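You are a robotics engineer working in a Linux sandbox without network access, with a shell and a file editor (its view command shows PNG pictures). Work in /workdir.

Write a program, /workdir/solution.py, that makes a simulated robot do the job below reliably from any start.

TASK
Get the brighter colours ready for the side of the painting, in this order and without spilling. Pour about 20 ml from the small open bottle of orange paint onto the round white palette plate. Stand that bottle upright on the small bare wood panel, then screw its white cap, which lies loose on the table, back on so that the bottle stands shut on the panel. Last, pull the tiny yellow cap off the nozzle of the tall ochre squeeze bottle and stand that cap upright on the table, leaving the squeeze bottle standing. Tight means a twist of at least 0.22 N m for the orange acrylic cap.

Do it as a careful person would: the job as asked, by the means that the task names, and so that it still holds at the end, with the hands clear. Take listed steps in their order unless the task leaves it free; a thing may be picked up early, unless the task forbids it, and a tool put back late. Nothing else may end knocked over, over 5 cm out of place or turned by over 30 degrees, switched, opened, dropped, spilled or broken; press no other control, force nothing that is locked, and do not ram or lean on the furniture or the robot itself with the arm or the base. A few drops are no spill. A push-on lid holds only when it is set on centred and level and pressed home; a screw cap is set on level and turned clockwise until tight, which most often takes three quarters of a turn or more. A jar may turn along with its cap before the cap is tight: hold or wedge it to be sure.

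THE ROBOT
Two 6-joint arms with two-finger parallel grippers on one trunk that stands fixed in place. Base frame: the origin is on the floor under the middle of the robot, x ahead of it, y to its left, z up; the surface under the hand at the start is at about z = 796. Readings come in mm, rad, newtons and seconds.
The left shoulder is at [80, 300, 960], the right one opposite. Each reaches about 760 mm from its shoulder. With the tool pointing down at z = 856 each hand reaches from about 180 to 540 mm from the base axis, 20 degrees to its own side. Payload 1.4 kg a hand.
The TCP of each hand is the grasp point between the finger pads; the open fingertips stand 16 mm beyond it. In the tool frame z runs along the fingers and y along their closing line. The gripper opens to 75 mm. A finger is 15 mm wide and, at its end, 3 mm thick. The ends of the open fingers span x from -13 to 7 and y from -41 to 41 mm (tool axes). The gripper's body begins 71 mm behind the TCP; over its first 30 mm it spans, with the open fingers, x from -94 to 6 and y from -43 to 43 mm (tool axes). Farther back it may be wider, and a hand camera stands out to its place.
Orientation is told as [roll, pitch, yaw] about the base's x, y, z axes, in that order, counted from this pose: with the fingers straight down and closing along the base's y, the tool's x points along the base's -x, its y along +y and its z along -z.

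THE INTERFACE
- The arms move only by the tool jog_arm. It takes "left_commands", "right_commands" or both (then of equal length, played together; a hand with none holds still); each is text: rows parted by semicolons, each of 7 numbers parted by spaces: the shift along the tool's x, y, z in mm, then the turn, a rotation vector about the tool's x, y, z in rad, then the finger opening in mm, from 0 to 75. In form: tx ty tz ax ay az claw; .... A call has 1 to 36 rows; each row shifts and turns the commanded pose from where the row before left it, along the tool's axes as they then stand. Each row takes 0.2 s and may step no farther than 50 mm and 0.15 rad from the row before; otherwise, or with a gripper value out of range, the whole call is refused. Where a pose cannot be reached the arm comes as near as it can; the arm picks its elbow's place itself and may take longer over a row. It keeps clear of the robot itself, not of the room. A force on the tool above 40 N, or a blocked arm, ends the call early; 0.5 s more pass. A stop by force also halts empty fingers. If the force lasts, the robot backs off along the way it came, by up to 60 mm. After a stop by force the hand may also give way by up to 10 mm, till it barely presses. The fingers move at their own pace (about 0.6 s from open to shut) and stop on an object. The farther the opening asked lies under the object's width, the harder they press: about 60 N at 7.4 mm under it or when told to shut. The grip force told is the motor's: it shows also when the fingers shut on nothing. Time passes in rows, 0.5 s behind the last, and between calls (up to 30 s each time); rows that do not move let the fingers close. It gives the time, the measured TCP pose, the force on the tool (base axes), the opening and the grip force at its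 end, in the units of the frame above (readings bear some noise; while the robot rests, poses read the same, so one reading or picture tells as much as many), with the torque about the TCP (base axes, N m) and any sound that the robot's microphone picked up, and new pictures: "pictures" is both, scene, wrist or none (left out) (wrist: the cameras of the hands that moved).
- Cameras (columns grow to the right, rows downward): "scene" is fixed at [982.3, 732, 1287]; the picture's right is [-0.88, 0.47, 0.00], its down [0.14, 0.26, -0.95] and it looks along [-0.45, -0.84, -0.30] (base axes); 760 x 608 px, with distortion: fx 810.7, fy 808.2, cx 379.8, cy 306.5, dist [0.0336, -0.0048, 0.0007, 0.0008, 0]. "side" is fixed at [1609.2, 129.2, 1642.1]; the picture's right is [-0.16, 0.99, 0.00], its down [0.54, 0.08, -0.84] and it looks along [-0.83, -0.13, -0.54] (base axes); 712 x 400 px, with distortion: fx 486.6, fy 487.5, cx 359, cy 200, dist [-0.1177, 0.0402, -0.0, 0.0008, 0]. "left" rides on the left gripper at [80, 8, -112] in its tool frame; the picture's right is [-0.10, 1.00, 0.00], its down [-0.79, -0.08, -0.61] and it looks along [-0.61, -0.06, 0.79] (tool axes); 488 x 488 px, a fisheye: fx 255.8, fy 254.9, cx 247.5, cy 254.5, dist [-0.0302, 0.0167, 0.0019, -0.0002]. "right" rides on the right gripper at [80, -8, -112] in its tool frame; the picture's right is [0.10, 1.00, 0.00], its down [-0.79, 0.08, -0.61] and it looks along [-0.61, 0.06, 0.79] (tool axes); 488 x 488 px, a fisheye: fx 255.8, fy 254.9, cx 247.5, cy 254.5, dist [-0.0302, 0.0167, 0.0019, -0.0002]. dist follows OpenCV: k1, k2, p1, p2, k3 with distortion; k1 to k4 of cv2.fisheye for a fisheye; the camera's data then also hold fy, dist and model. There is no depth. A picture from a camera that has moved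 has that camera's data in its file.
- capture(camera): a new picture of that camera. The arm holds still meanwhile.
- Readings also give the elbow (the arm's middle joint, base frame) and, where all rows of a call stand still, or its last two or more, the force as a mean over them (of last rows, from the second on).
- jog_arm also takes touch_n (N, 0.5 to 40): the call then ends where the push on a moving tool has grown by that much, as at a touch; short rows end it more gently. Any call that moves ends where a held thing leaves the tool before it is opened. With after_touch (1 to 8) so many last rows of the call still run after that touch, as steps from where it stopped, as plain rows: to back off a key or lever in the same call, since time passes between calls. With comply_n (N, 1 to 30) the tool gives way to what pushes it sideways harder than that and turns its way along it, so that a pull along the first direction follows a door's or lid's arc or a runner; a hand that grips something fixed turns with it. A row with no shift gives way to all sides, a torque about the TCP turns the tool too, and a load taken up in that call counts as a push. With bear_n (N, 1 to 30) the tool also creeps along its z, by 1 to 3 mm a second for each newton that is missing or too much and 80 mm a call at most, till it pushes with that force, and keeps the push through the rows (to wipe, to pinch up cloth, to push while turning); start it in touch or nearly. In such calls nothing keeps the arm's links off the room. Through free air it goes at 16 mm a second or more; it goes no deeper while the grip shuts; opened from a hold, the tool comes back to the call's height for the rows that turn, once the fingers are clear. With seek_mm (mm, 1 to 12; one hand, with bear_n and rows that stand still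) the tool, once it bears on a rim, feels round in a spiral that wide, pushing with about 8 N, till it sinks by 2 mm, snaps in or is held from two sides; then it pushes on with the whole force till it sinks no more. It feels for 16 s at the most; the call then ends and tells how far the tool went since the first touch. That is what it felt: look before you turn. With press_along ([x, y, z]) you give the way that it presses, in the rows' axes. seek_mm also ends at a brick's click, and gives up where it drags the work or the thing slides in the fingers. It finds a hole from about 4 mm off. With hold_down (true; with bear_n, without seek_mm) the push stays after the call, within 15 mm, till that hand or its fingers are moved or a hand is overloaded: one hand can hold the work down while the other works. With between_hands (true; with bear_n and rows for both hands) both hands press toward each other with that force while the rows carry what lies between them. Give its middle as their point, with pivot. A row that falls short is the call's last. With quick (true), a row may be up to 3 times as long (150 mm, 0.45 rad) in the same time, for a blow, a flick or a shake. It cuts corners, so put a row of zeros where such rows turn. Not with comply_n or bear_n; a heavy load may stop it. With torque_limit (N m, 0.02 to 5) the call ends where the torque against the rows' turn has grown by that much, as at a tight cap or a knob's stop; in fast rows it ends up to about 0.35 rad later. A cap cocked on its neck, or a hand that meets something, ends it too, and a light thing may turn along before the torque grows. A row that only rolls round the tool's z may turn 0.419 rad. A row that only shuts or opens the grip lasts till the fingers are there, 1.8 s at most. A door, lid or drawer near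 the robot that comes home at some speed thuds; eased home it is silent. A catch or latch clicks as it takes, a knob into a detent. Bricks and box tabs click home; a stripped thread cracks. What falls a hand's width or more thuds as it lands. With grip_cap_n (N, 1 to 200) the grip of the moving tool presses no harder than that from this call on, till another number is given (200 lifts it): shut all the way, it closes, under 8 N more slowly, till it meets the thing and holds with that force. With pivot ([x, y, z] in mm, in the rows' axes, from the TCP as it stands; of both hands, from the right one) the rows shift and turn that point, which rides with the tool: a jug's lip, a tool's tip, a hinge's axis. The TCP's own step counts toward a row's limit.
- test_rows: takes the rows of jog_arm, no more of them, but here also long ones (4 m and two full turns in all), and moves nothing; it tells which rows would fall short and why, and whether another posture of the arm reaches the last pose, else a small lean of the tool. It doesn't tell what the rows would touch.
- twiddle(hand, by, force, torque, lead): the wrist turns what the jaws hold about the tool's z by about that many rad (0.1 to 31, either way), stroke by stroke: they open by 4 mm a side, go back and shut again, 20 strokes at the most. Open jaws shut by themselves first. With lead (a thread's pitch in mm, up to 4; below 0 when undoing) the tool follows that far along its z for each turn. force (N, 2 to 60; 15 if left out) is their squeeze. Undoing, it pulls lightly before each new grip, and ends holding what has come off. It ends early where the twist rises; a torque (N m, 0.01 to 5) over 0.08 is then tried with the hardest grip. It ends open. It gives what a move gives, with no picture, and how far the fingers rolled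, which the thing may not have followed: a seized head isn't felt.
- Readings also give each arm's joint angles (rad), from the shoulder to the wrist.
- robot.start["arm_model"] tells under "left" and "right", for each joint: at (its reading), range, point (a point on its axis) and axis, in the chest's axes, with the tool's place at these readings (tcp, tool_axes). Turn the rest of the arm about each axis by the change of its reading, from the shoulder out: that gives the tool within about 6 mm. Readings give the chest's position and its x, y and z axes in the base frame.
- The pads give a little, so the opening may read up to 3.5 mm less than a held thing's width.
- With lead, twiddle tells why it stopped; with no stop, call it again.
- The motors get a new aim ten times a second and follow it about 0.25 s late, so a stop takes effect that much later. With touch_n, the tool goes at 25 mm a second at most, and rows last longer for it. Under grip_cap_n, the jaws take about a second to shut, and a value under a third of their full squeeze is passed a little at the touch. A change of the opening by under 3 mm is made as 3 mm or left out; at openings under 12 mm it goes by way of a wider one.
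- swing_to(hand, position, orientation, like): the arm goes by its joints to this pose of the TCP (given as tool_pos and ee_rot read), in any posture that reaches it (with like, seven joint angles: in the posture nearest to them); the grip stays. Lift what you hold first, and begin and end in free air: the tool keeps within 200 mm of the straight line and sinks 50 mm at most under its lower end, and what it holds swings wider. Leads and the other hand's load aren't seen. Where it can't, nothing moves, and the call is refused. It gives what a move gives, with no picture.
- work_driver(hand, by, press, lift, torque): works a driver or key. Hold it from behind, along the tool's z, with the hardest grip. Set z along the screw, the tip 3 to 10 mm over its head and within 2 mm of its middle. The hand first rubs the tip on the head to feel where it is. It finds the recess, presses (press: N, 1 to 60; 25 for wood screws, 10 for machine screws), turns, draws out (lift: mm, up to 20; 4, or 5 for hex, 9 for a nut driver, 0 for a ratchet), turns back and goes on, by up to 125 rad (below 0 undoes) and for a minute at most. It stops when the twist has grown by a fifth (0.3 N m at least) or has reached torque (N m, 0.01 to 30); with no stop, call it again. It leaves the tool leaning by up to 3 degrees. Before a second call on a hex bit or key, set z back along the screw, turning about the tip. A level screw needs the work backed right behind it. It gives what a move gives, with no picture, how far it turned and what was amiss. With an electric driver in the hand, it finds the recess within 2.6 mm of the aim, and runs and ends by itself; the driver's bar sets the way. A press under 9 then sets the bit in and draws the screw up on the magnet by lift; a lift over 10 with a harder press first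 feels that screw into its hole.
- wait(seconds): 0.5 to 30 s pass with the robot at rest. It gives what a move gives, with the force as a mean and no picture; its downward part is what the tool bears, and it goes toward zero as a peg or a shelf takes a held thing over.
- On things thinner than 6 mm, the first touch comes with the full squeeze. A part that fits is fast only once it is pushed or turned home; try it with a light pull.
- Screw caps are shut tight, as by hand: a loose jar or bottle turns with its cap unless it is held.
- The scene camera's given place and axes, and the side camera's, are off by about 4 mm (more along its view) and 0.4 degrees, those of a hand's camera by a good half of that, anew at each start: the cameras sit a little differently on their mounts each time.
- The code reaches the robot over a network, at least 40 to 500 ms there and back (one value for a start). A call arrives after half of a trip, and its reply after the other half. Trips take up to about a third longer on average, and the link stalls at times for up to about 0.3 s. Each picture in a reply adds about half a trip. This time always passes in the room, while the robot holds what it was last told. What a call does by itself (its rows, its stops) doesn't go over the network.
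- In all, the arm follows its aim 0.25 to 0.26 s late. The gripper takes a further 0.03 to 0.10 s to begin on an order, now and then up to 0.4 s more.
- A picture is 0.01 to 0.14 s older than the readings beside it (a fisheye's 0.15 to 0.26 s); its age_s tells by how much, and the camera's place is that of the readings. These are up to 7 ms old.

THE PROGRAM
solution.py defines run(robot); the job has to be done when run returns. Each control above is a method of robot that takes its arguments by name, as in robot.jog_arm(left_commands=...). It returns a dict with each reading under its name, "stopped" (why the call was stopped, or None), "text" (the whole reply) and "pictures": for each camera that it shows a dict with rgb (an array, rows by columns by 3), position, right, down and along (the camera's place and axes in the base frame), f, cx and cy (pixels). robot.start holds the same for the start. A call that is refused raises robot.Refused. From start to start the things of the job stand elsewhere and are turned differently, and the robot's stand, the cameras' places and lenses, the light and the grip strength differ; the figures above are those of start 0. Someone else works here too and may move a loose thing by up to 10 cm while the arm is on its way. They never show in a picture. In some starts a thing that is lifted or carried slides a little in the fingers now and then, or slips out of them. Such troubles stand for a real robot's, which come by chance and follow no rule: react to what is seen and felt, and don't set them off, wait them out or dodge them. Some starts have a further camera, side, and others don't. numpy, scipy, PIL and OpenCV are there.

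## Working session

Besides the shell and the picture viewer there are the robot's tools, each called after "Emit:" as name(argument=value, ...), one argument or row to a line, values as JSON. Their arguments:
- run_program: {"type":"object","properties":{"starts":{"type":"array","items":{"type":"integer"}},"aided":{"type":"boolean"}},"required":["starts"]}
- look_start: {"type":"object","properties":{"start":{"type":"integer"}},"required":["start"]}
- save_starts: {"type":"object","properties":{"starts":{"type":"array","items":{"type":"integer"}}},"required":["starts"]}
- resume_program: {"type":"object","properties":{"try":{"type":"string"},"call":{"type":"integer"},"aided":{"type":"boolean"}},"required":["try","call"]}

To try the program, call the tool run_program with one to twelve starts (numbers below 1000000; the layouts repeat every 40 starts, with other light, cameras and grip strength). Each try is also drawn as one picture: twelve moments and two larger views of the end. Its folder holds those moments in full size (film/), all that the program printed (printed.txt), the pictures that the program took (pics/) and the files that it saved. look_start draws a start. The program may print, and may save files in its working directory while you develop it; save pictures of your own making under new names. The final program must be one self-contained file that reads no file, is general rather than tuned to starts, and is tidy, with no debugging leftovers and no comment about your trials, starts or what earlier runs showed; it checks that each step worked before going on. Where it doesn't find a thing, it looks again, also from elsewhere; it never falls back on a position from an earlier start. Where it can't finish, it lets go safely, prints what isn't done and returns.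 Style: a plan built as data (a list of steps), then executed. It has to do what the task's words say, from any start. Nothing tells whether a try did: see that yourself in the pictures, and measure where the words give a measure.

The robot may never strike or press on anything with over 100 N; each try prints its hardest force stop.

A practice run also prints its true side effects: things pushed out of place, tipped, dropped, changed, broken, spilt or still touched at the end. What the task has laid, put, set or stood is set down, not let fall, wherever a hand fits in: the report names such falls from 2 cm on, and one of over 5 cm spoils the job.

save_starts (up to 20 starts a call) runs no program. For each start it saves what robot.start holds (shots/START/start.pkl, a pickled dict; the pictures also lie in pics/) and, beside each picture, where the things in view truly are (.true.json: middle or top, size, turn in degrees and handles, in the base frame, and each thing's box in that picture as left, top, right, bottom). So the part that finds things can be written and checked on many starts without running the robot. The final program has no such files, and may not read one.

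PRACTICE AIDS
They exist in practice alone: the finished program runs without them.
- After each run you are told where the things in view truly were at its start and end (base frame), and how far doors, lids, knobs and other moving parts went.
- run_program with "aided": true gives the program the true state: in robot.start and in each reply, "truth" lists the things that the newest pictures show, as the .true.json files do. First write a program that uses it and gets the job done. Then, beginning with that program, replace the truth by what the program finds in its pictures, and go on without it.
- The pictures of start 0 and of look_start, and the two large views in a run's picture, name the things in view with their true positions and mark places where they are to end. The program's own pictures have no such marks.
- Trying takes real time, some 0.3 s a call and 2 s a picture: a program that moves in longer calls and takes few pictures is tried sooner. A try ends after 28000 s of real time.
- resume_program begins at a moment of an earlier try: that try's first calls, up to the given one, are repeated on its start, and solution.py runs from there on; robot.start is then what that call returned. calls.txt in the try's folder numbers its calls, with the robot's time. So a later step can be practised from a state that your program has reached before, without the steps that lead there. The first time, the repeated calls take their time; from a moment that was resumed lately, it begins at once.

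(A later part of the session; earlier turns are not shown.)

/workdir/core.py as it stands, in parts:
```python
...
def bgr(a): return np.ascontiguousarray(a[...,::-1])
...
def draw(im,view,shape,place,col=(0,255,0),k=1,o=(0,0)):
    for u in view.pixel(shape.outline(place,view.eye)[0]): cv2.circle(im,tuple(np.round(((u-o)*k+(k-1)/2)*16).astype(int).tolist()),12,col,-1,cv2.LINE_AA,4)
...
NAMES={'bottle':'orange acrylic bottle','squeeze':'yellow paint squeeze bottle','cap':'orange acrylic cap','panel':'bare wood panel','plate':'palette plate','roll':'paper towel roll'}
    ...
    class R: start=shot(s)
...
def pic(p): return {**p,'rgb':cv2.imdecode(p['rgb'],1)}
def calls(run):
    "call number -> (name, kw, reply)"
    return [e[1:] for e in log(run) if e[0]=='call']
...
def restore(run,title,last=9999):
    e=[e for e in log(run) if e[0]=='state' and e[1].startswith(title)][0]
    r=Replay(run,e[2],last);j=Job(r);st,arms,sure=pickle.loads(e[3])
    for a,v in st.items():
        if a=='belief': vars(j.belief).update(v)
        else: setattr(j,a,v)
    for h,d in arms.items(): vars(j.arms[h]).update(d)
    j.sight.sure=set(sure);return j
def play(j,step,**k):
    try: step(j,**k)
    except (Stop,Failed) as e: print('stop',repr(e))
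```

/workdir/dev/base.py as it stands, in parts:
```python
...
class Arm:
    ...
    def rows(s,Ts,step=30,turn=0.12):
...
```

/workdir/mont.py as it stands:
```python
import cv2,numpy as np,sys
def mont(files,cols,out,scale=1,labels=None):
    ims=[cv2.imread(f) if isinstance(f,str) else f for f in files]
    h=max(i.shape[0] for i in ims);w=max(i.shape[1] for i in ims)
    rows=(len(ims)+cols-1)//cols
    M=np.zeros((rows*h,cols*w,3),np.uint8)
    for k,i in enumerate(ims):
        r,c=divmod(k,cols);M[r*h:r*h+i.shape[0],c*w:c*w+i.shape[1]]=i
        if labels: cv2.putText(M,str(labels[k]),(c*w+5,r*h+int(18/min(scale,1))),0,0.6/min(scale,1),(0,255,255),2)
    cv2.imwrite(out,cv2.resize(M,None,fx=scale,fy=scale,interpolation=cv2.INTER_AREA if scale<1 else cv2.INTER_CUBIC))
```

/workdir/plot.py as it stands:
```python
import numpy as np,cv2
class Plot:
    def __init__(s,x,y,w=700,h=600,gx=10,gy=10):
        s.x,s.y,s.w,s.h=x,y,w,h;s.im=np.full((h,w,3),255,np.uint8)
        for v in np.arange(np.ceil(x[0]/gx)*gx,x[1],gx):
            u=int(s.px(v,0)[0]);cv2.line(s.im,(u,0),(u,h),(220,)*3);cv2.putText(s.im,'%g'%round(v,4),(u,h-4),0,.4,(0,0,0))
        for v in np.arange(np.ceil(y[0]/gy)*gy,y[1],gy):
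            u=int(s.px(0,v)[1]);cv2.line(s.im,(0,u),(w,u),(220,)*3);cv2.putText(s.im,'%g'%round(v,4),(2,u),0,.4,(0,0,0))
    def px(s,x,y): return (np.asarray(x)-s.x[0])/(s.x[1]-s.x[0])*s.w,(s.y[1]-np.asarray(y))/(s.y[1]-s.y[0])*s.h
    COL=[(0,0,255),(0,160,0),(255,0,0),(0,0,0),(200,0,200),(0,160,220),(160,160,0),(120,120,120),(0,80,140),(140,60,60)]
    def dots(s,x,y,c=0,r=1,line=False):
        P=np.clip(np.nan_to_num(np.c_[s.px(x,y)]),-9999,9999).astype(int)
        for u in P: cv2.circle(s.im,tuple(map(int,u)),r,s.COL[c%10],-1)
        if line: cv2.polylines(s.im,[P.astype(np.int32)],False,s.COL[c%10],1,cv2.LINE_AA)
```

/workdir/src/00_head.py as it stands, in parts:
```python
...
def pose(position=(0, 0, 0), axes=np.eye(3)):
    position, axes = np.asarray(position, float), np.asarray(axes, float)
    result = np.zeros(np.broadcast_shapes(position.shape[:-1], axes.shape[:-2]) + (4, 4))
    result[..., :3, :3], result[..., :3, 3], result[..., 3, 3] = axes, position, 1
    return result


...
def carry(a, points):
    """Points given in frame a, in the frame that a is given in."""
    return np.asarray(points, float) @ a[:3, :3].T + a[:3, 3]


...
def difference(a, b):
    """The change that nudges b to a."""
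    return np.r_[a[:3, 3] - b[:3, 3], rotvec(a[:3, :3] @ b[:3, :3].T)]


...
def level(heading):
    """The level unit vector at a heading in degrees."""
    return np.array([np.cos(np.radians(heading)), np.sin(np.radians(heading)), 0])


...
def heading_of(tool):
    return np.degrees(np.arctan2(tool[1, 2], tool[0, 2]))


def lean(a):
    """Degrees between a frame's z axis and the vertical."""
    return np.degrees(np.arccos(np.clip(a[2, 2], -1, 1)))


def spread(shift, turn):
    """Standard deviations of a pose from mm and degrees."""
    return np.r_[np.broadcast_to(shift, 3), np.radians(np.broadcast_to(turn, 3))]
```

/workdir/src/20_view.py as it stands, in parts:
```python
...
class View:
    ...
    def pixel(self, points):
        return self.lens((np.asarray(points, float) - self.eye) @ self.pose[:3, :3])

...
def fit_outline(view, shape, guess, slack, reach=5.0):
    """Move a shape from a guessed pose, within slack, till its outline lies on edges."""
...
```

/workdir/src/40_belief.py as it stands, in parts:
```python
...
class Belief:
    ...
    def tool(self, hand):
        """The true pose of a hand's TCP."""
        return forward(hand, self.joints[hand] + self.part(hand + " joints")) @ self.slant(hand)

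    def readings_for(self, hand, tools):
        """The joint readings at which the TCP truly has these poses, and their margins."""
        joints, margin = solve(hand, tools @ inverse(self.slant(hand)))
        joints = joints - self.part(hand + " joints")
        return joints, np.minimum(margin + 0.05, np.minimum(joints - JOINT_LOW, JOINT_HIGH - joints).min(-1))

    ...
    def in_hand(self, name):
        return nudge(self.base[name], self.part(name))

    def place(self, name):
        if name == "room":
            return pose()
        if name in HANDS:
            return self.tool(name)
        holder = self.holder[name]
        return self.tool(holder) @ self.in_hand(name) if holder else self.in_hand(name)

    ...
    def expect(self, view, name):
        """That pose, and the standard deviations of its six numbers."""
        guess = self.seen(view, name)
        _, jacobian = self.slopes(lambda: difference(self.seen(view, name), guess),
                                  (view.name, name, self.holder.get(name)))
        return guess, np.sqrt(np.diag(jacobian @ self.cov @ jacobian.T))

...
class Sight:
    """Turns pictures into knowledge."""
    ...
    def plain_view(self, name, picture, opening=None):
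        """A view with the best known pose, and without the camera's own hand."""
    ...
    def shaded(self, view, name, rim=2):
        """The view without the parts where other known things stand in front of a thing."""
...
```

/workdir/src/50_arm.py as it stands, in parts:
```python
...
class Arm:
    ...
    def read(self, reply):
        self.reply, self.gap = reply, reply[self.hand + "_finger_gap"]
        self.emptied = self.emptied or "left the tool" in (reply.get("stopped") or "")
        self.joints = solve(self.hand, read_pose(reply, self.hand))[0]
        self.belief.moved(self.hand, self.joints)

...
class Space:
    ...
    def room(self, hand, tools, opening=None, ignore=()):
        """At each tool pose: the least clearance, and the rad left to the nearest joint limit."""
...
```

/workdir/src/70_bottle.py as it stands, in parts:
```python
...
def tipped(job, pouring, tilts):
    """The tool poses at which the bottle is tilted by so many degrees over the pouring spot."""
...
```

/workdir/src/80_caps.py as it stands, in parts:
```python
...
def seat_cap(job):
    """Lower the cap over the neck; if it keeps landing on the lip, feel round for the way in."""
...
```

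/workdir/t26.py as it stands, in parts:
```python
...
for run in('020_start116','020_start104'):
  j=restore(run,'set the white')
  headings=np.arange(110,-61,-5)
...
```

Emit:
resume_program(
  try="020_start104",
  call=107,
  aided=true,
)

```text
start 104: the program ran to its end; ended at 187 s after 4 calls; force stops 0; side effects: orange acrylic is still touched; orange acrylic/cap is still touched; picture: runs/021_start104/film.png
truly, at the start (base frame, mm): orange acrylic bottle middle [730.0, -95.0, 871.0], turned 59.0 degrees; palette plate middle [598.0, -500.0, 816.0], turned -180.0 degrees; bare wood panel middle [550.0, -218.0, 804.0], turned 13.0 degrees; yellow paint squeeze bottle middle [488.0, -355.0, 903.0], turned 180.0 degrees; orange acrylic cap middle [440.0, -200.0, 808.0], turned -180.0 degrees; paper towel roll middle [387.0, -391.0, 939.0], turned 180.0 degrees; roll's loose sheet middle [352.0, -389.0, 940.0], its own corners [[393.0, -432.0, 801.0], [362.0, -336.0, 800.0], [369.0, -326.0, 1076.0], [404.0, -426.0, 1078.0]], 7% lying open; nozzle cap middle [488.0, -355.0, 1005.0], turned 180.0 degrees; black flat brush middle [349.0, -522.0, 902.0], turned -3.0 degrees; wide wash brush middle [345.0, -545.0, 901.0], turned -10.0 degrees; water pail middle [402.0, -550.0, 856.0], turned 180.0 degrees
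truly, at the end (base frame, mm): orange acrylic bottle middle [559.0, -192.0, 879.0], turned -8.0 degrees; palette plate middle [598.0, -500.0, 816.0], turned -180.0 degrees; bare wood panel middle [550.0, -218.0, 804.0], turned 13.0 degrees; yellow paint squeeze bottle middle [488.0, -355.0, 903.0], turned 180.0 degrees; orange acrylic cap middle [560.0, -198.0, 944.0], turned 148.0 degrees; nozzle cap middle [488.0, -355.0, 1005.0], turned 180.0 degrees; paper towel roll middle [387.0, -391.0, 939.0], turned 180.0 degrees; roll's loose sheet middle [352.0, -389.0, 940.0], its own corners [[393.0, -432.0, 801.0], [362.0, -336.0, 800.0], [369.0, -326.0, 1076.0], [404.0, -426.0, 1078.0]], 7% lying open; black flat brush middle [349.0, -522.0, 902.0], turned -3.0 degrees; water pail middle [402.0, -550.0, 856.0], turned 180.0 degrees; wide wash brush middle [345.0, -545.0, 901.0], turned -10.0 degrees; taped painting middle [958.0, -370.0, 802.0], turned 178.0 degrees
truly, parts that move: teal spray bottle trigger turns from 0 (shut) to 18 (open) degrees: -0 at the start, -0 to -0 on the way, -0 at the end
```

```bash
cd /workdir && ls runs/021_start104/pics/ && cat > t27.py <<'E'
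from core import *
import glob
ims=[]
for f in sorted(glob.glob('runs/021_start104/pics/*.png')):
    im=cv2.imread(f);print(f,im.shape)
    if 'scene' in f: im=cv2.resize(im[130:450,130:480],None,fx=2.2,fy=2.2,interpolation=cv2.INTER_CUBIC)
    if 'side' in f: im=cv2.resize(im[40:260,150:390],None,fx=3.2,fy=3.2,interpolation=cv2.INTER_CUBIC)
    ims.append(im)
mont(ims,2) if False else None
H=max(i.shape[0] for i in ims);W=max(i.shape[1] for i in ims)
ims=[np.pad(i,((0,H-i.shape[0]),(0,W-i.shape[1]),(0,0))) for i in ims][-4:]
while len(ims)<4: ims.append(ims[0]*0)
cv2.imwrite('v/a.png',np.vstack([np.hstack(ims[:2]),np.hstack(ims[2:4])]))
E
python3 t27.py
```

```text
134_scene.json
134_scene.png
135_left.json
135_left.png
136_right.json
136_right.png
137_side.json
137_side.png
runs/021_start104/pics/134_scene.png (608, 760, 3)
runs/021_start104/pics/135_left.png (488, 488, 3)
runs/021_start104/pics/136_right.png (488, 488, 3)
runs/021_start104/pics/137_side.png (400, 712, 3)
```

View /workdir/v/a.png

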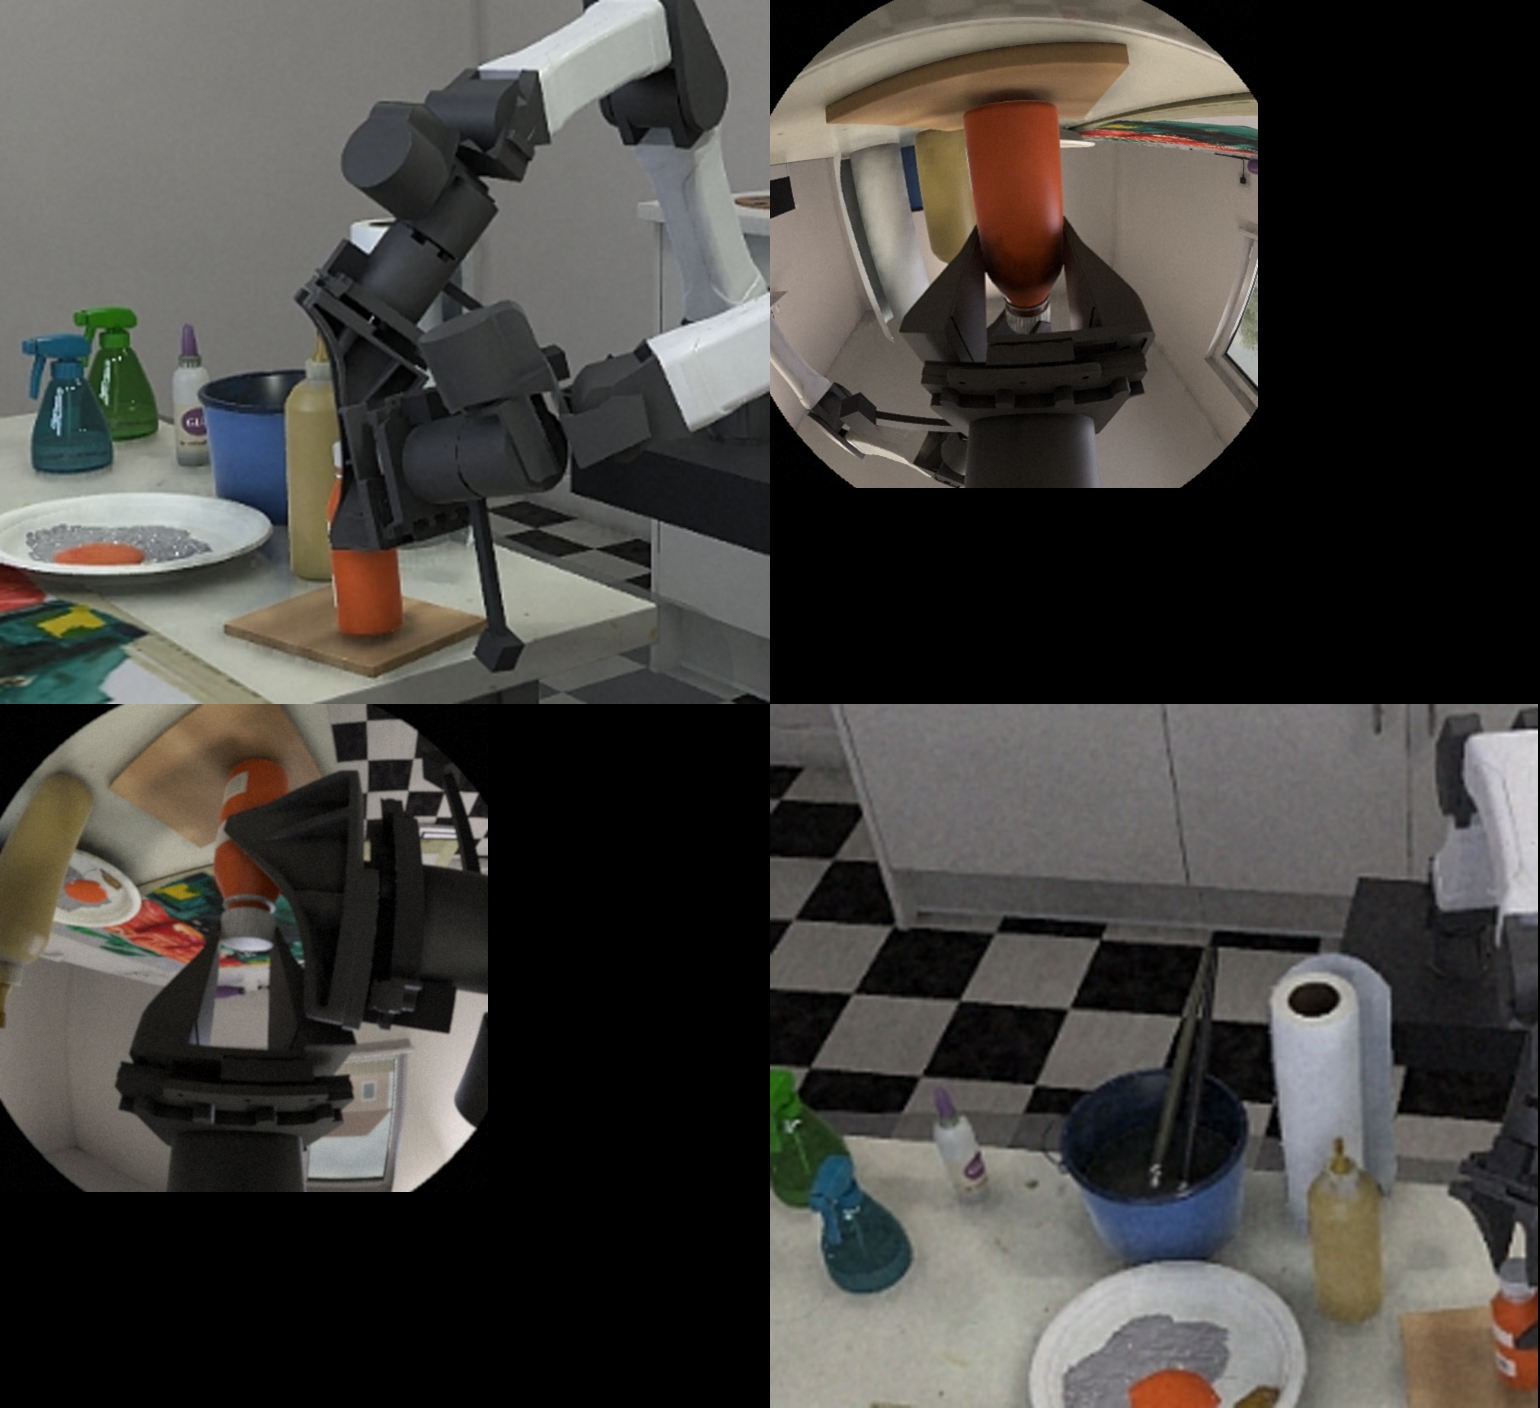

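```bash
cd /workdir && cat > t28.py <<'E'
from core import *
import sys
def hand_lines(op):
    L=[]
    for s in(1,-1):
        f=lambda p:(np.array(p,float)+[0,op/2,0])*[1,s,1]
        L.append(f([(5.6,0,16),(-5.8,0,15.1),(-28.8,0,-19),(-45,0,-37),(-65,0,-50),(-90,0,-58),(-90,0,-68),(6,0,-68),(5.6,0,16)]))
        L.append(f([(5.6,3.4,15.6),(6.2,6.8,-11.6),(6.7,19,-41.6),(6,27,-58),(6,27,-68),(-90,10,-68),(-90,10,-58),(6,27,-58)]))
    for z in(-71,-101): L.append(np.array([(6,43,z),(-94,43,z),(-94,-43,z),(6,-43,z),(6,43,z)],float))
    return L
ims=[]
for run in ('020_start104','020_start120','020_start129','020_start132'):
    j=restore(run,'screw');C=calls(run);n=j.robot.first+3
    assert C[n][0]=='capture'
    for a in j.arms.values(): a.read(C[n][2])
    v=j.sight.plain_view('right',pic(C[n][2]['pictures']['right']),42)
    k=2;im=cv2.resize(np.clip(bgr(v.rgb).astype(float)/255,0,1)**0.55*255,None,fx=k,fy=k,interpolation=cv2.INTER_CUBIC).clip(0,255).astype(np.uint8)
    for L in hand_lines(47):
        P=np.vstack([np.linspace(a,b,8) for a,b in zip(L[:-1],L[1:])])
        cv2.polylines(im,[np.round((v.pixel(carry(j.left.tool,P))*k+.5)*16).astype(np.int32)],False,(0,255,0),1,cv2.LINE_AA,4)
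    print(run,heading_of(j.right.tool),heading_of(j.left.tool))
    ims.append(im[100:800,276:])
cv2.imwrite('v/a.png',np.vstack([np.hstack(ims[:2]),np.hstack(ims[2:4])]))
E
python3 t28.py
```

```text
Traceback (most recent call last):
  File "/workdir/t28.py", line 15, in <module>
    for a in j.arms.values(): a.read(C[n][2])
                              ~~~~~~^^^^^^^^^
  File "/workdir/src/50_arm.py", line 35, in read
    self.reply, self.gap = reply, reply[self.hand + "_finger_gap"]
                                  ~~~~~^^^^^^^^^^^^^^^^^^^^^^^^^^^
KeyError: 'left_finger_gap'
```

View /workdir/v/a.png

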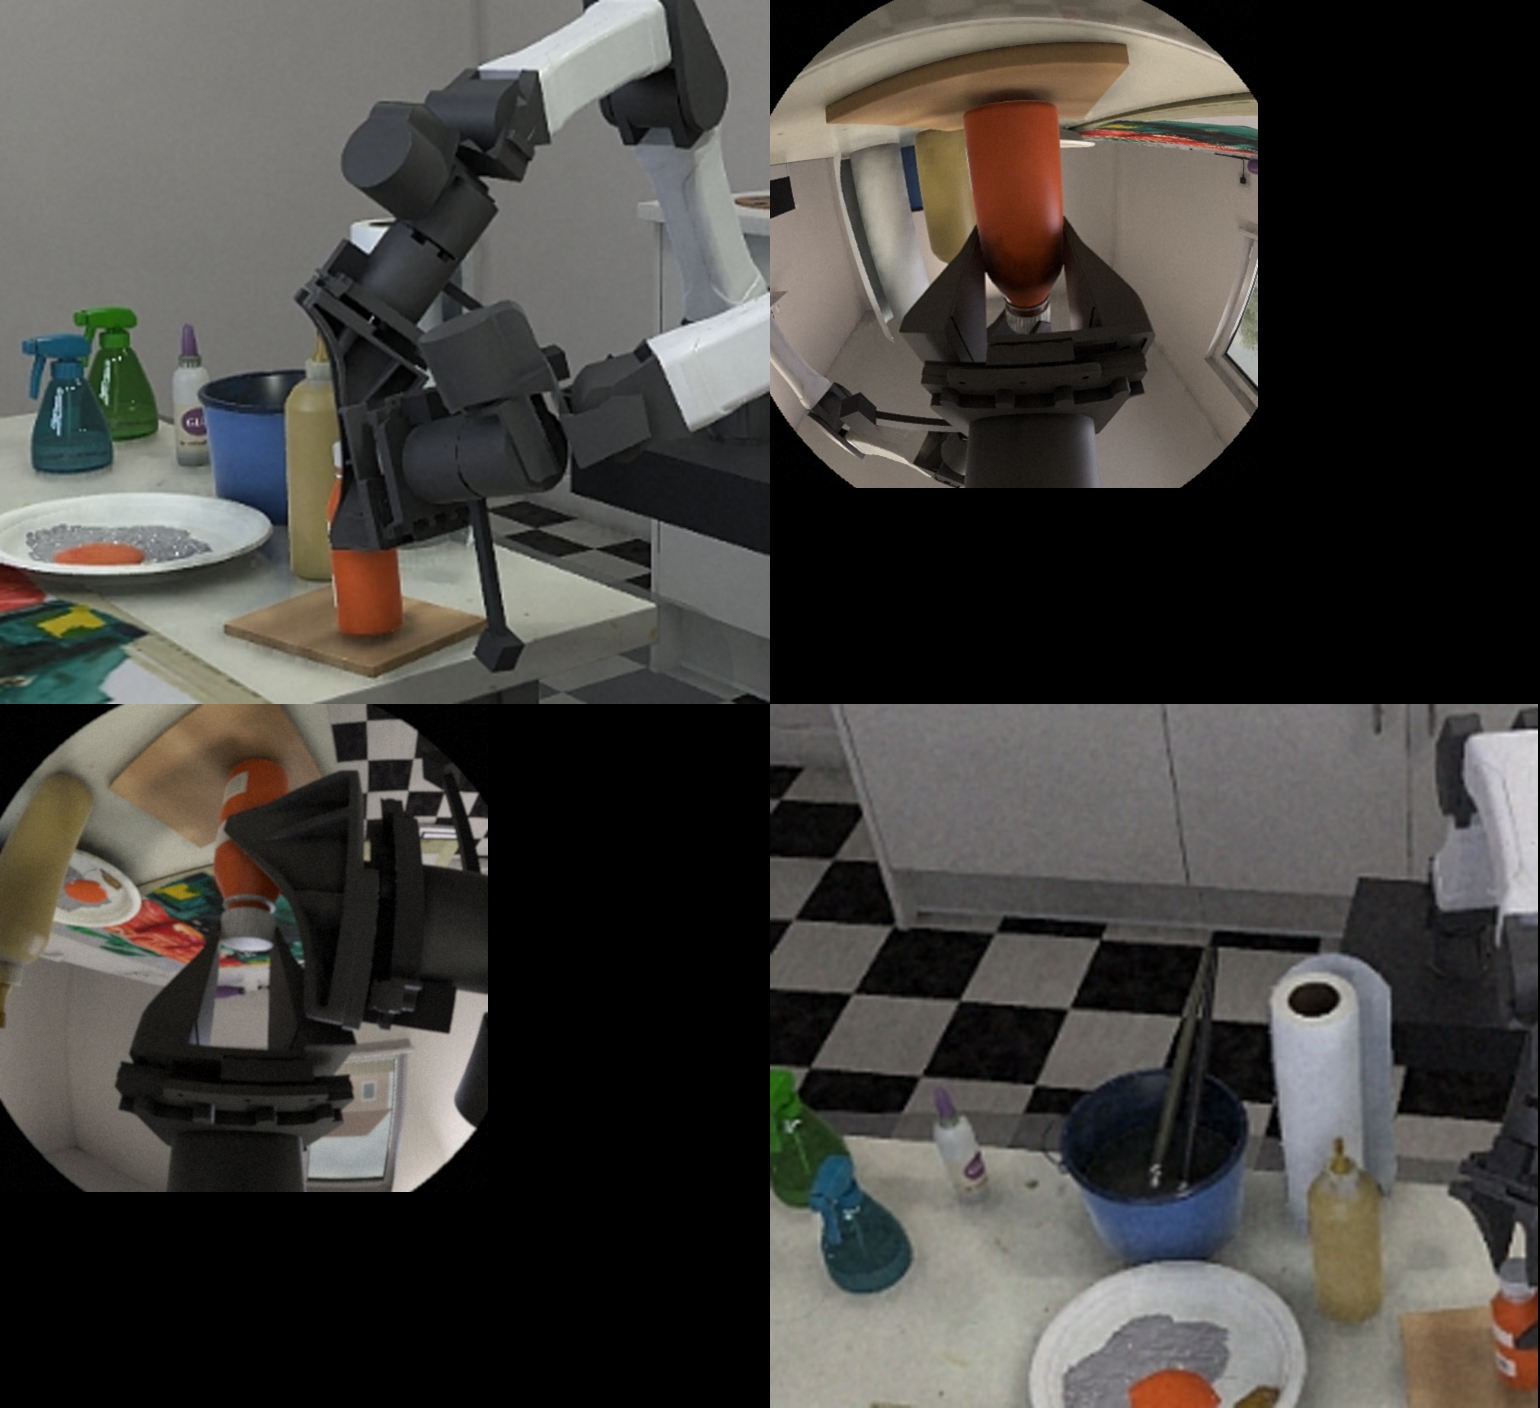

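```bash
cd /workdir && sed -i 's/a.read(C\[n\]\[2\])/a.read(C[n-1][2])/' t28.py && python3 t28.py
```

```text
020_start104 46.0044172504809 -80.19419336503395
020_start120 109.45352079627068 -79.38454807197911
020_start129 94.62184706708115 -85.99893548879537
020_start132 94.88698589438923 -95.01632173356647
```

View /workdir/v/a.png

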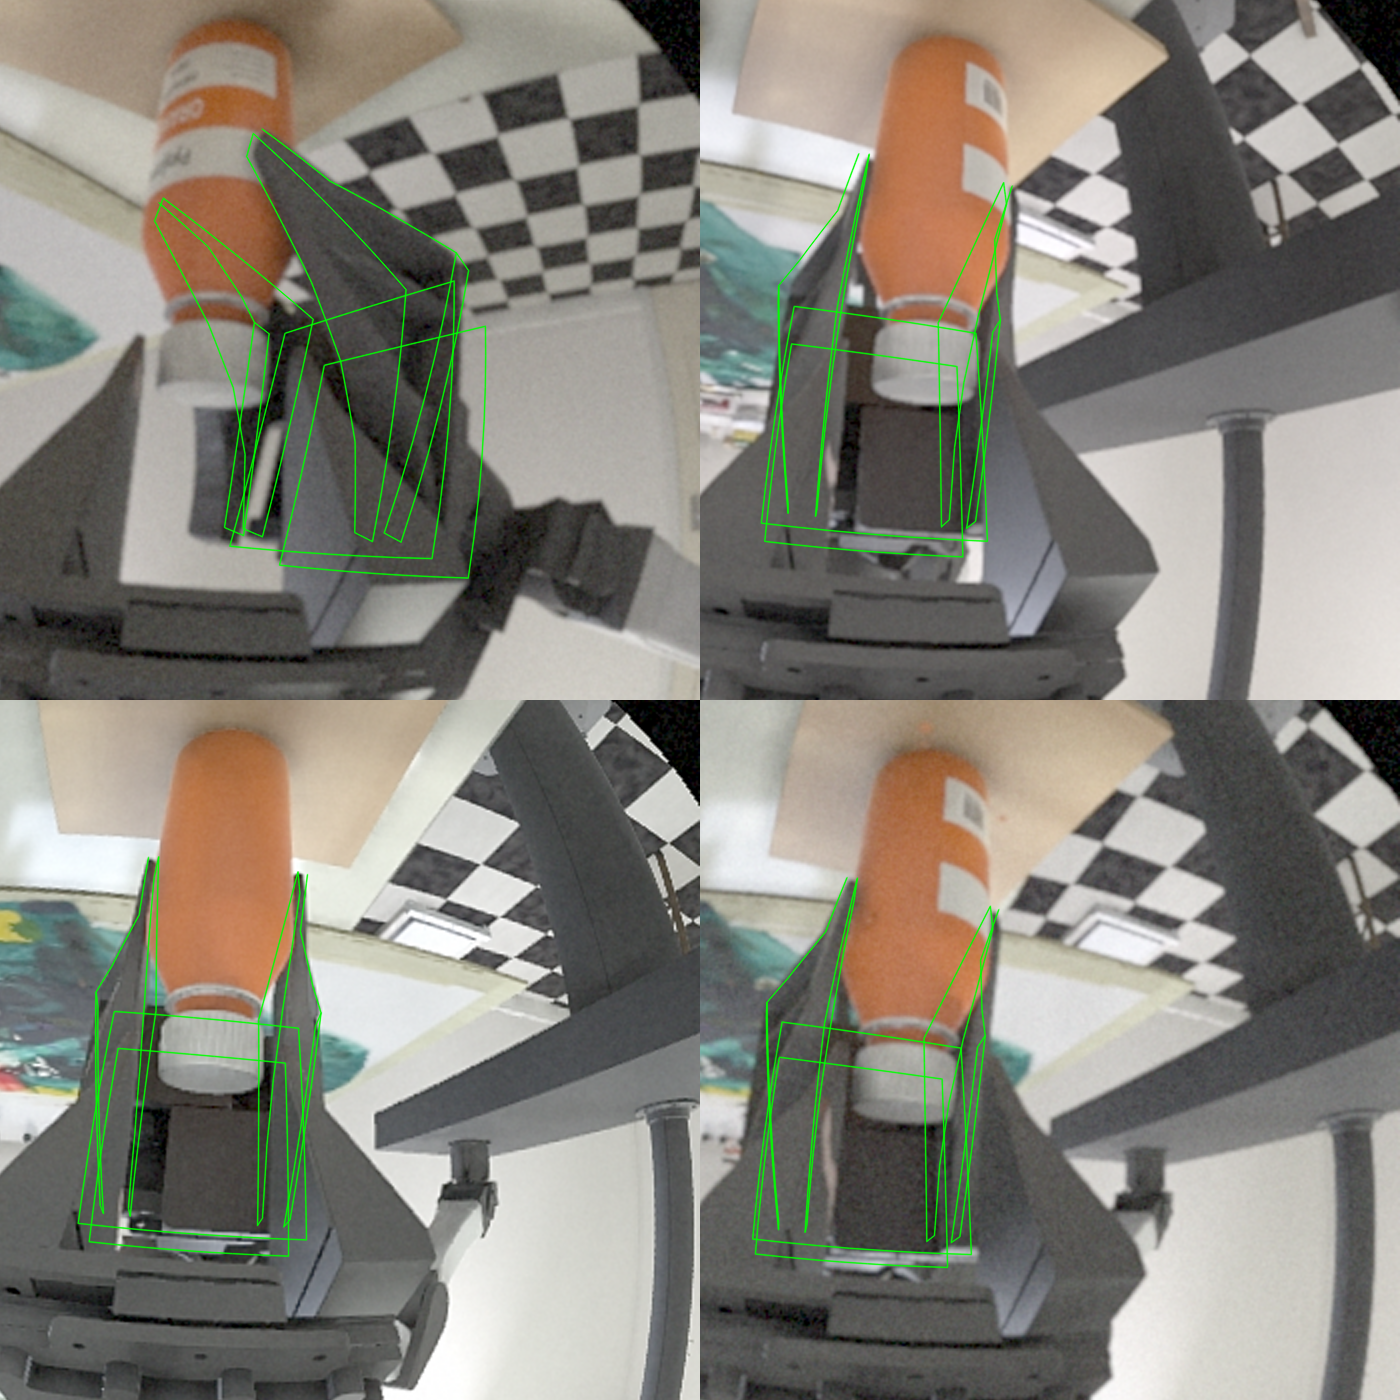

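```bash
cd /workdir && cat > t29.py <<'E'
from core import *
from scipy.spatial import ConvexHull,cKDTree
def cloud(P,sp=2.5):
    P=np.array(P,float);h=ConvexHull(P);o=[]
    for s in h.simplices:
        a,b,c=P[s];n=int(max(np.linalg.norm(a-b),np.linalg.norm(a-c),np.linalg.norm(b-c))/sp)+1
        u,v=np.meshgrid(np.arange(n+1),np.arange(n+1));m=u+v<=n
        o.append(a+(b-a)*u[m,None]/n+(c-a)*v[m,None]/n)
    o=np.vstack(o);_,i=np.unique(np.round(o/2),axis=0,return_index=True);return o[i]
tip=cloud([(5.6,0,16),(-5.8,0,15.1),(-28.8,0,-19),(6,0,-19),(5.6,3.4,15.6),(-5.8,3,15),(-28.8,4,-19),(6.2,9,-19)])
root=cloud([(-28.8,0,-19),(6,0,-19),(-28.8,4,-19),(6.2,9,-19),(-90,0,-56),(-92,0,-68),(6,0,-68),(6,27,-58),(6,27,-68),(-92,8,-68),(-90,8,-56),(-44,24,-58),(-44,24,-68)])
body=cloud([(x,y,z) for x in(6,-94) for y in(-43,43) for z in(-71,-101)])
cam=cloud([(x,y,z) for x in(72,100) for y in(-22,22) for z in(-105,-133)])
def hand(op):
    f=np.vstack([tip,root])+[0,op/2,0];return np.vstack([f,f*[1,-1,1],body,cam])
def clear(ldip,lh,short,rdip,rise,op,rels):
    L=carry(pose(np.array([0,0,809+lh])-short*level(0),aim(0,ldip)),hand(47));t=cKDTree(L);H=hand(op);o=[]
    for r in rels:
        ax=aim(r,rdip);T=pose(np.array([0,0,929+rise])-ax@FINGER_CORNER,ax)
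        o.append(t.query(carry(T,H),distance_upper_bound=40)[0].min())
    return np.array(o),L[:,2].min()
if __name__=='__main__':
  rels=range(20,181,10);print(' '*28,np.array(rels))
  for p in [(16,75,7,50,3.5,42),(16,75,7,50,3.5,29),(16,70,9,50,3.5,42),(12,76,9,50,3.5,42),(16,75,7,60,3.5,42),(16,70,8,60,3.5,42),(16,70,8,55,4.5,40),(12,77,8,60,3.5,42),(20,62,8,60,3.5,42),(16,70,8,65,3.5,42),(16,70,8,70,3.5,42)]:
    c,m=clear(*p,rels);print('%-28s'%str(p),np.minimum(c,40).round().astype(int),round(m))
E
python3 t29.py
```

```text
                             [ 20  30  40  50  60  70  80  90 100 110 120 130 140 150 160 170 180]
(16, 75, 7, 50, 3.5, 42)     [ 0  0  0  0  0  0  0  0  2  5  6  7  8  8  9 11 15] 817
(16, 75, 7, 50, 3.5, 29)     [ 0  0  0  0  0  0  0  1  8 11 12 14 14 14 14 15 16] 817
(16, 70, 9, 50, 3.5, 42)     [ 0  0  0  0  0  0  1  0  5  8  9 10 10 11 12 15 18] 812
(12, 76, 9, 50, 3.5, 42)     [ 0  0  0  0  0  0  0  4  9 10 11 11 12 12 14 17 21] 809
(16, 75, 7, 60, 3.5, 42)     [ 0  0  0  0  0  0  0  0  1  5  7  7  8  8  7 10 14] 817
(16, 70, 8, 60, 3.5, 42)     [ 0  1  1  0  0  1  1  1  3  7  8  9  9  9 10 12 16] 812
(16, 70, 8, 55, 4.5, 40)     [ 0  0  0  1  0  1  1  0  5  8  9 10 11 11 11 14 17] 812
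(12, 77, 8, 60, 3.5, 42)     [ 1  1  1  0  1  2  1  2  8 10 10 11 11 11 12 14 18] 810
(20, 62, 8, 60, 3.5, 42)     [ 0  0  0  0  0  0  1  0  0  3  6  7  8  8  7 10 13] 813
(16, 70, 8, 65, 3.5, 42)     [ 2  1  2  1  1  1  3  0  3  7  9  9  9  9  9 11 15] 812
(16, 70, 8, 70, 3.5, 42)     [ 6  2  5  4  3  3  5  5  3  6  9  9  9  9  9  8 11] 812
```

```bash
cd /workdir && cat > t30.py <<'E'
from core import *
j=restore('020_start105','pour',29)
oc=choose_pouring
def choose_pouring(job):
    p=oc(job);print(p);W=tipped(job,p,(40,64,80,97));print(job.space.room('right',W),job.belief.readings_for('right',W)[0][:,2]);return p
V=[]
ot=Sight.track
def tr(s,view,name,start=None):
    r=ot(s,view,name,start)
    if name=='plate':
        v=s.shaded(view,name);g,sg=s.belief.expect(v,name);f=fit_outline(v,PLATE,g,3*sg+spread(2,1),4)
        print('track',r,f and (f.share,f.count,difference(f.pose,g)));im=bgr(view.rgb)*(0.6+.4*v.clear[...,None]);im=im.astype(np.uint8);im=cv2.resize(im,None,fx=1.5,fy=1.5);draw(im,v,PLATE,g,k=1.5);V.append(im)
    return r
Sight.track=tr
play(j,pour,millilitres=20)
cv2.imwrite('v/a.png',np.hstack(V[:2]))
j=restore('020_start105','pour',33);j.robot.last=33
play(j,pour,millilitres=20)
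E
python3 t30.py
```

```text
track True (np.float64(0.7191011235955056), np.int64(32), array([ 0.4 ,  1.03,  0.21,  0.  , -0.01, -0.  ]))
track False (np.float64(0.4077669902912621), np.int64(21), array([-1.4 ,  1.96, -3.7 ,  0.  , -0.  , -0.  ]))
track False (np.float64(0.4077669902912621), np.int64(21), array([-1.4 ,  1.96, -3.7 ,  0.  , -0.  , -0.  ]))
stop Stop((30, 'jog_arm'))
track True (np.float64(0.7191011235955056), np.int64(32), array([ 0.4 ,  1.03,  0.21,  0.  , -0.01, -0.  ]))
track False (np.float64(0.4077669902912621), np.int64(21), array([-1.4 ,  1.96, -3.7 ,  0.  , -0.  , -0.  ]))
track False (np.float64(0.4077669902912621), np.int64(21), array([-1.4 ,  1.96, -3.7 ,  0.  , -0.  , -0.  ]))
track False (np.float64(0.44660194174757284), np.int64(23), array([-1.1 ,  1.54, -3.83,  0.01, -0.  , -0.  ]))
track False (np.float64(0.44660194174757284), np.int64(23), array([-1.1 ,  1.54, -3.83,  0.01, -0.  , -0.  ]))
track True (np.float64(1.0), np.int64(78), array([ 2.15,  1.47,  0.76,  0.  , -0.01, -0.  ]))
stop Failed('there is no room to pour')
```

View /workdir/v/a.png

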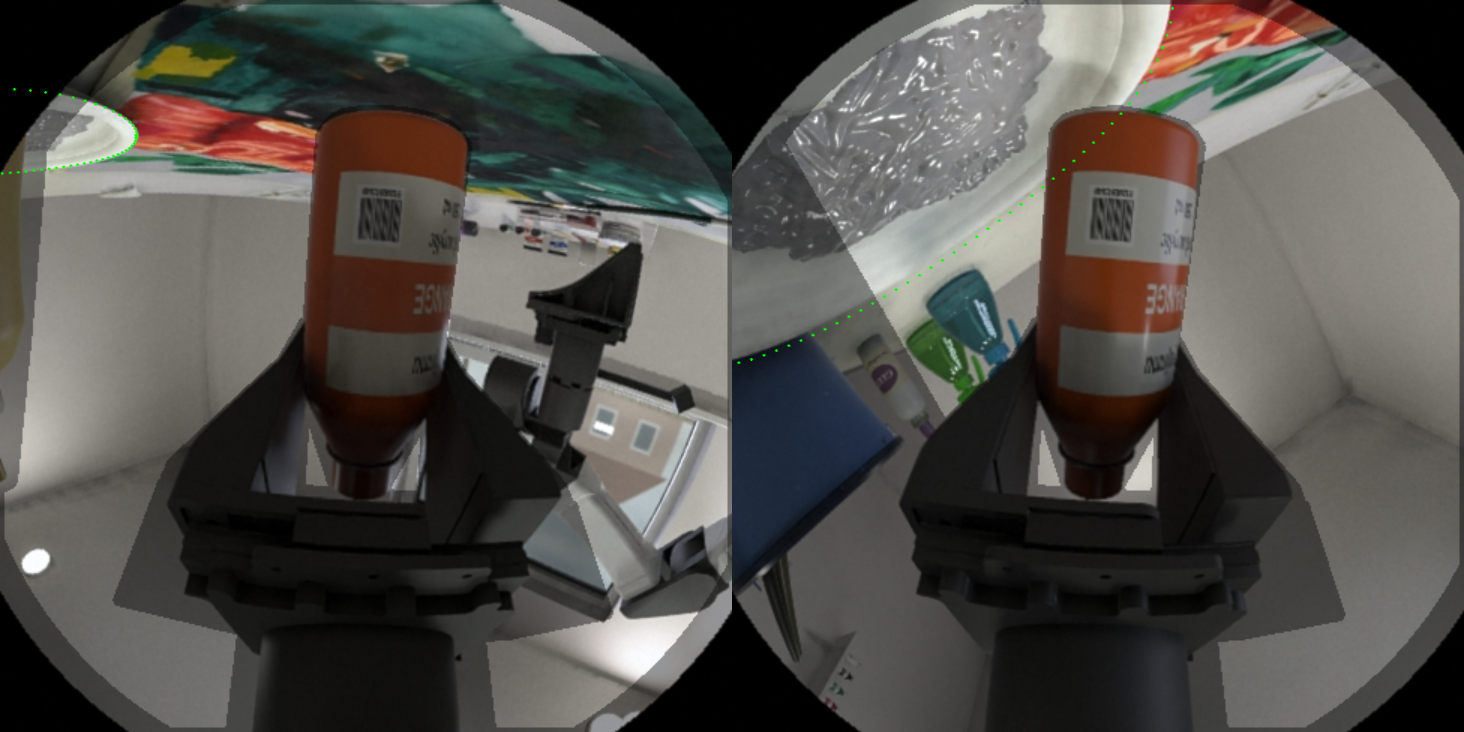

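```bash
cd /workdir && cat > t31.py <<'E'
from core import *
import sys,os
def tru(r):
    return {t['name']:np.array(t['centre']) for t in r.get('truth',[]) if 'centre' in t}
for d in sorted(glob.glob('runs/019*')+glob.glob('runs/020*')):
    run=os.path.basename(d)
    try: j=restore(run,'set the white')
    except IndexError: continue
    oc=Job.check_hold;rows=[]
    og=Arm.go
    def go(s,*g,**k):
        if k.get('pace')==4:
            b=s.belief;C=j.robot.C;n=j.robot.n
            while C[n][0]!='capture':n-=1
            rows.append((n,b.at('cap')-b.at('bottle'),heading_of(s.tool),s.tool[:3,3],lean(b.place('cap')),lean(b.place('bottle')),b.in_hand('cap')[:3,3]))
        og(s,*g,**k)
    Arm.go=go
    L=[]
    ot=Sight.track
    def track(s,view,name,start=None):
        r=ot(s,view,name,start)
        if name=='bottle' and view.name=='right':
            b=s.belief;t=tru(j.robot.C[j.robot.n][2]);h=heading_of(b.tool('right'));R=rot(-UP*np.radians(h))
            if NAMES['cap'] in t and NAMES['bottle'] in t:
                L.append('%s'%(R@((b.at('cap')-b.at('bottle'))-(t[NAMES['cap']]-t[NAMES['bottle']]))).round(1))
        return r
    Sight.track=track
    try: seat_cap(j)
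    except BaseException as e: print(repr(e))
    Arm.go=og;Sight.track=ot
    print(run,*L[:5],'leans',np.round(rows[0][4:6],1),'inhand',rows[0][6].round(1),len(rows))
print(j.robot.C[j.robot.n][2]['truth'][0])
E
python3 t31.py
```

```text
019_start11 [ 1.9 -0.3 -2.4] [ 1.5 -0.2 -1.1] [ 0.3 -1.1 -1.2] [-0.3 -1.4 -0.7] leans [0.1 0.2] inhand [ 6.3  0.3 13. ] 2
Stop((98, 'capture'))Traceback (most recent call last):
  File "/workdir/t31.py", line 31, in <module>
    print(run,*L[:5],'leans',np.round(rows[0][4:6],1),'inhand',rows[0][6].round(1),len(rows))
                                      ~~~~^^^
IndexError: list index out of range
```

```bash
cd /workdir && sed -i "s/'leans',np.round(rows\[0\]\[4:6\],1),'inhand',rows\[0\]\[6\].round(1),len(rows))/*(('leans',np.round(rows[0][4:6],1),'inhand',rows[0][6].round(1),len(rows)) if rows else ()))/" t31.py && python3 t31.py; grep -A28 '^== set the white' runs/020_start120/trace.txt | grep -v room | cut -c1-220
```

```text
019_start11 [ 1.9 -0.3 -2.4] [ 1.5 -0.2 -1.1] [ 0.3 -1.1 -1.2] [-0.3 -1.4 -0.7] leans [0.1 0.2] inhand [ 6.3  0.3 13. ] 2
Stop((98, 'capture'))
019_start13
019_start14 [-1.3 -0.2 -0.2] [-1.7 -0.2  1.3] [-1.5 -0.9  0.9] [-1.2 -0.2  0.9] leans [0.1 0.2] inhand [ 3.4  0.4 11.4] 2
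019_start17 [-0.4 -1.   0.7] [-1.4  0.   1.5] [-1.4 -0.2  0.8] [0.1 0.5 0.4] leans [0.2 0.2] inhand [ 4.2 -0.9  9.5] 2
019_start5 [ 3.2  0.8 -0.5] [ 2.   0.3 -0.1] [ 3.   0.3 -0.4] [ 3.2  0.7 -1.4] leans [0.4 0.3] inhand [2.7 0.3 9.8] 2
019_start8 [-0.1 -0.4 -0. ] [ 0.2 -0.6 -0. ] [-1.1 -0.2  0.4] [-0.6 -0.8  0.2] leans [0.3 0.2] inhand [ 4.2  0.7 11.8] 2
Stop((113, 'jog_arm'))
020_start101
020_start104 [-0.2  1.9  1.6] [-2.1  0.2  2.1] [-1.6  1.2  1.8] leans [0.2 0. ] inhand [ 4.   0.  10.7] 1
Stop((100, 'jog_arm'))
020_start116
020_start117 [ 1.2 -1.  -1.6] [-0.2 -0.4 -0.3] [-0.1 -0.3 -0.8] [-0.5 -0.7 -0.7] leans [0.2 0.2] inhand [ 3.4 -0.1 11.2] 2
020_start120 [ 1.1 -0.8 -0.6] [ 0.5 -0.2 -0.2] [-0.  -0.5  0.3] [ 0.7 -0.2  0.9] leans [0.2 0.1] inhand [ 4.  -0.2  9.5] 2
020_start129 [ 1.7 -1.3 -0.2] [ 0.3 -0.9 -0.5] [ 0.6 -0.7 -0.8] [ 1.   0.6 -0.5] leans [1.  0.2] inhand [3.1 0.2 9.5] 2
020_start132 [-2.5 -1.7  1.9] [-2.4 -1.1  2.1] [-1.5 -0.9  0.8] [-2.  -0.9  0.9] leans [0.4 0.1] inhand [ 5.5 -0.7 10.5] 2
{'name': 'orange acrylic bottle', 'centre': [483.0, -185.0, 876.0], 'size': [48.0, 48.0, 133.0], 'yaw': -91.0, 'tilt': 0, 'foot_top_z': [809.0, 942.0]}
== set the white cap on the neck call 90
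   fuse #91 scene bottle share 0.78 n 70 [ 0.1 -0.7 -0.1 -0.5  0.   0. ] 
   fuse #91 scene squeeze share 0.95 n 138 [-4.4 -2.4 -2.9 -0.6  1.2 -0.1] 
   route [[420.0, -255.0, 1007.0], [424.0, -196.0, 996.0]]
 #92 r t 157.0 tcp [ 421.8 -207.3  998.2] cmd-q [ 2.   4.5 -5.5  5.5 -0.7 -6.4] gap 28.8 F [-4.7, -0.4, -1.8] M [0.02, 0.01, 0.01]   off [ 2.3 11.3 -2.5 -0.1 -0.1  6.2]
 #93 r t 158.5 tcp [ 423.9 -207.   996.7] cmd-q [ 1.9  3.3 -4.8  5.2 -0.6 -5.7] gap 28.8 F [3.7, -0.8, 1.4] M [0.05, 0.03, 0.02]   off [ 0.2 11.  -1.   0.1  0.2  6.4]
   fuse #94 right cap share 1.00 n 51 [ 0.5 -4.3  1.3 -0.  -0.5  0. ] 
   fuse #94 right bottle share 0.94 n 117 [ 3.6 -3.8  4.8  1.6  0.7 -0. ] 
 #95 r t 160.5 tcp [ 425.5 -206.7  975.3] cmd-q [ 1.8  4.3 -4.5  5.2  0.1 -6.1] gap 28.8 F [-0.2, -0.3, 1.9] M [-0.06, 0.0, 0.0]   off [-0.1 12.3 -2.6  0.3  0.3  6.6]
   fuse #96 right cap share 0.98 n 51 [ 0.5 -3.2  1.1 -0.2 -0.6  0. ] 
   fuse #96 right bottle share 0.98 n 121 [ 1.1 -3.8  1.4  2.1  0.9 -0. ] 
 #97 r t 162.4 tcp [ 425.  -205.7  968.2] cmd-q [ 1.5  4.5 -5.   5.6  0.1 -6.4] gap 28.8 F [0.3, 0.3, 0.6] M [-0.04, 0.02, 0.0]   off [ 0.4 11.6 -1.7  0.4  0.4  6.7]
   fuse #98 right cap share 0.96 n 50 [ 0.3 -1.6  0.6  0.2 -0.8  0. ] 
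   fuse #98 right bottle share 0.87 n 107 [ 0.9 -3.   1.8  1.7  0.6 -0. ] 
 #99 r t 164.3 tcp [ 426.9 -198.5  964.8] cmd-q [ 2.   4.6 -5.9  6.3 -0.3 -6.6] gap 28.8 F [-5.3, -0.1, -1.9] M [-0.04, -0.01, -0.02]   off [-1.3  4.5 -0.5 -0.3 -0.1  2.5]
 #100 r t 165.8 tcp [ 426.6 -194.9  963.9] cmd-q [ 2.1  4.2 -5.6  6.1 -1.1 -6.6] gap 28.8 F [-4.0, 0.7, -1.5] M [0.04, 0.01, -0.02]   off [-1.   0.9  0.5 -0.3 -0.2  0.9]
 #101 r t 167.2 tcp [ 426.2 -193.5  963.4] cmd-q [ 2.   4.2 -5.9  6.6 -1.2 -7. ] gap 28.8 F [-1.4, -0.4, -0.1] M [0.03, 0.02, -0.02]   off [-0.6 -0.5  0.9 -0.  -0.   0.5]
 #102 r t 168.7 tcp [ 424.3 -193.8  964.1] cmd-q [ 2.1  4.3 -5.9  6.1 -1.3 -6.3] gap 28.8 F [-4.9, -0.1, -1.3] M [0.04, -0.02, -0.05]   off [ 1.2 -0.2  0.3 -0.2 -0.1 -0.3]
 #103 r t 170.6 tcp [ 426.7 -194.8  960.3] cmd-q [ 1.7  4.2 -3.6  4.5 -1.6 -6.4] gap 28.8 F [4.9, -0.2, 5.6] M [-0.04, 0.06, 0.08]   off [ -1.1   0.8 -12.9  -0.9   0.9   1.9]
   fuse #104 right cap share 0.92 n 49 [-0.2 -0.  -0.4  0.5 -0.2  0. ] 
 #105 r t 172.6 tcp [ 424.8 -197.4  965.3] cmd-q [ 1.6  3.1 -5.7  6.  -0.8 -5.9] gap 28.8 F [2.8, -0.4, -1.1] M [0.04, 0.0, 0.03]   off [ 0.8  3.5  1.3 -0.4 -0.3  2.7]
   fuse #106 right cap share 0.94 n 50 [ 0.3 -0.2  0.   0.6 -0.  -0. ] 
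   fuse #106 right bottle share 0.83 n 102 [ 1.1 -3.5  2.1  1.8  0.6 -0. ] 
 #107 r t 174.5 tcp [ 426.2 -197.2  967.9] cmd-q [ 1.8  4.5 -5.7  6.1 -1.1 -6.6] gap 28.8 F [-3.4, 0.2, -0.6] M [0.07, -0.01, -0.04]   off [-0.5  3.2 -3.2  0.   0.2  1.4]
```

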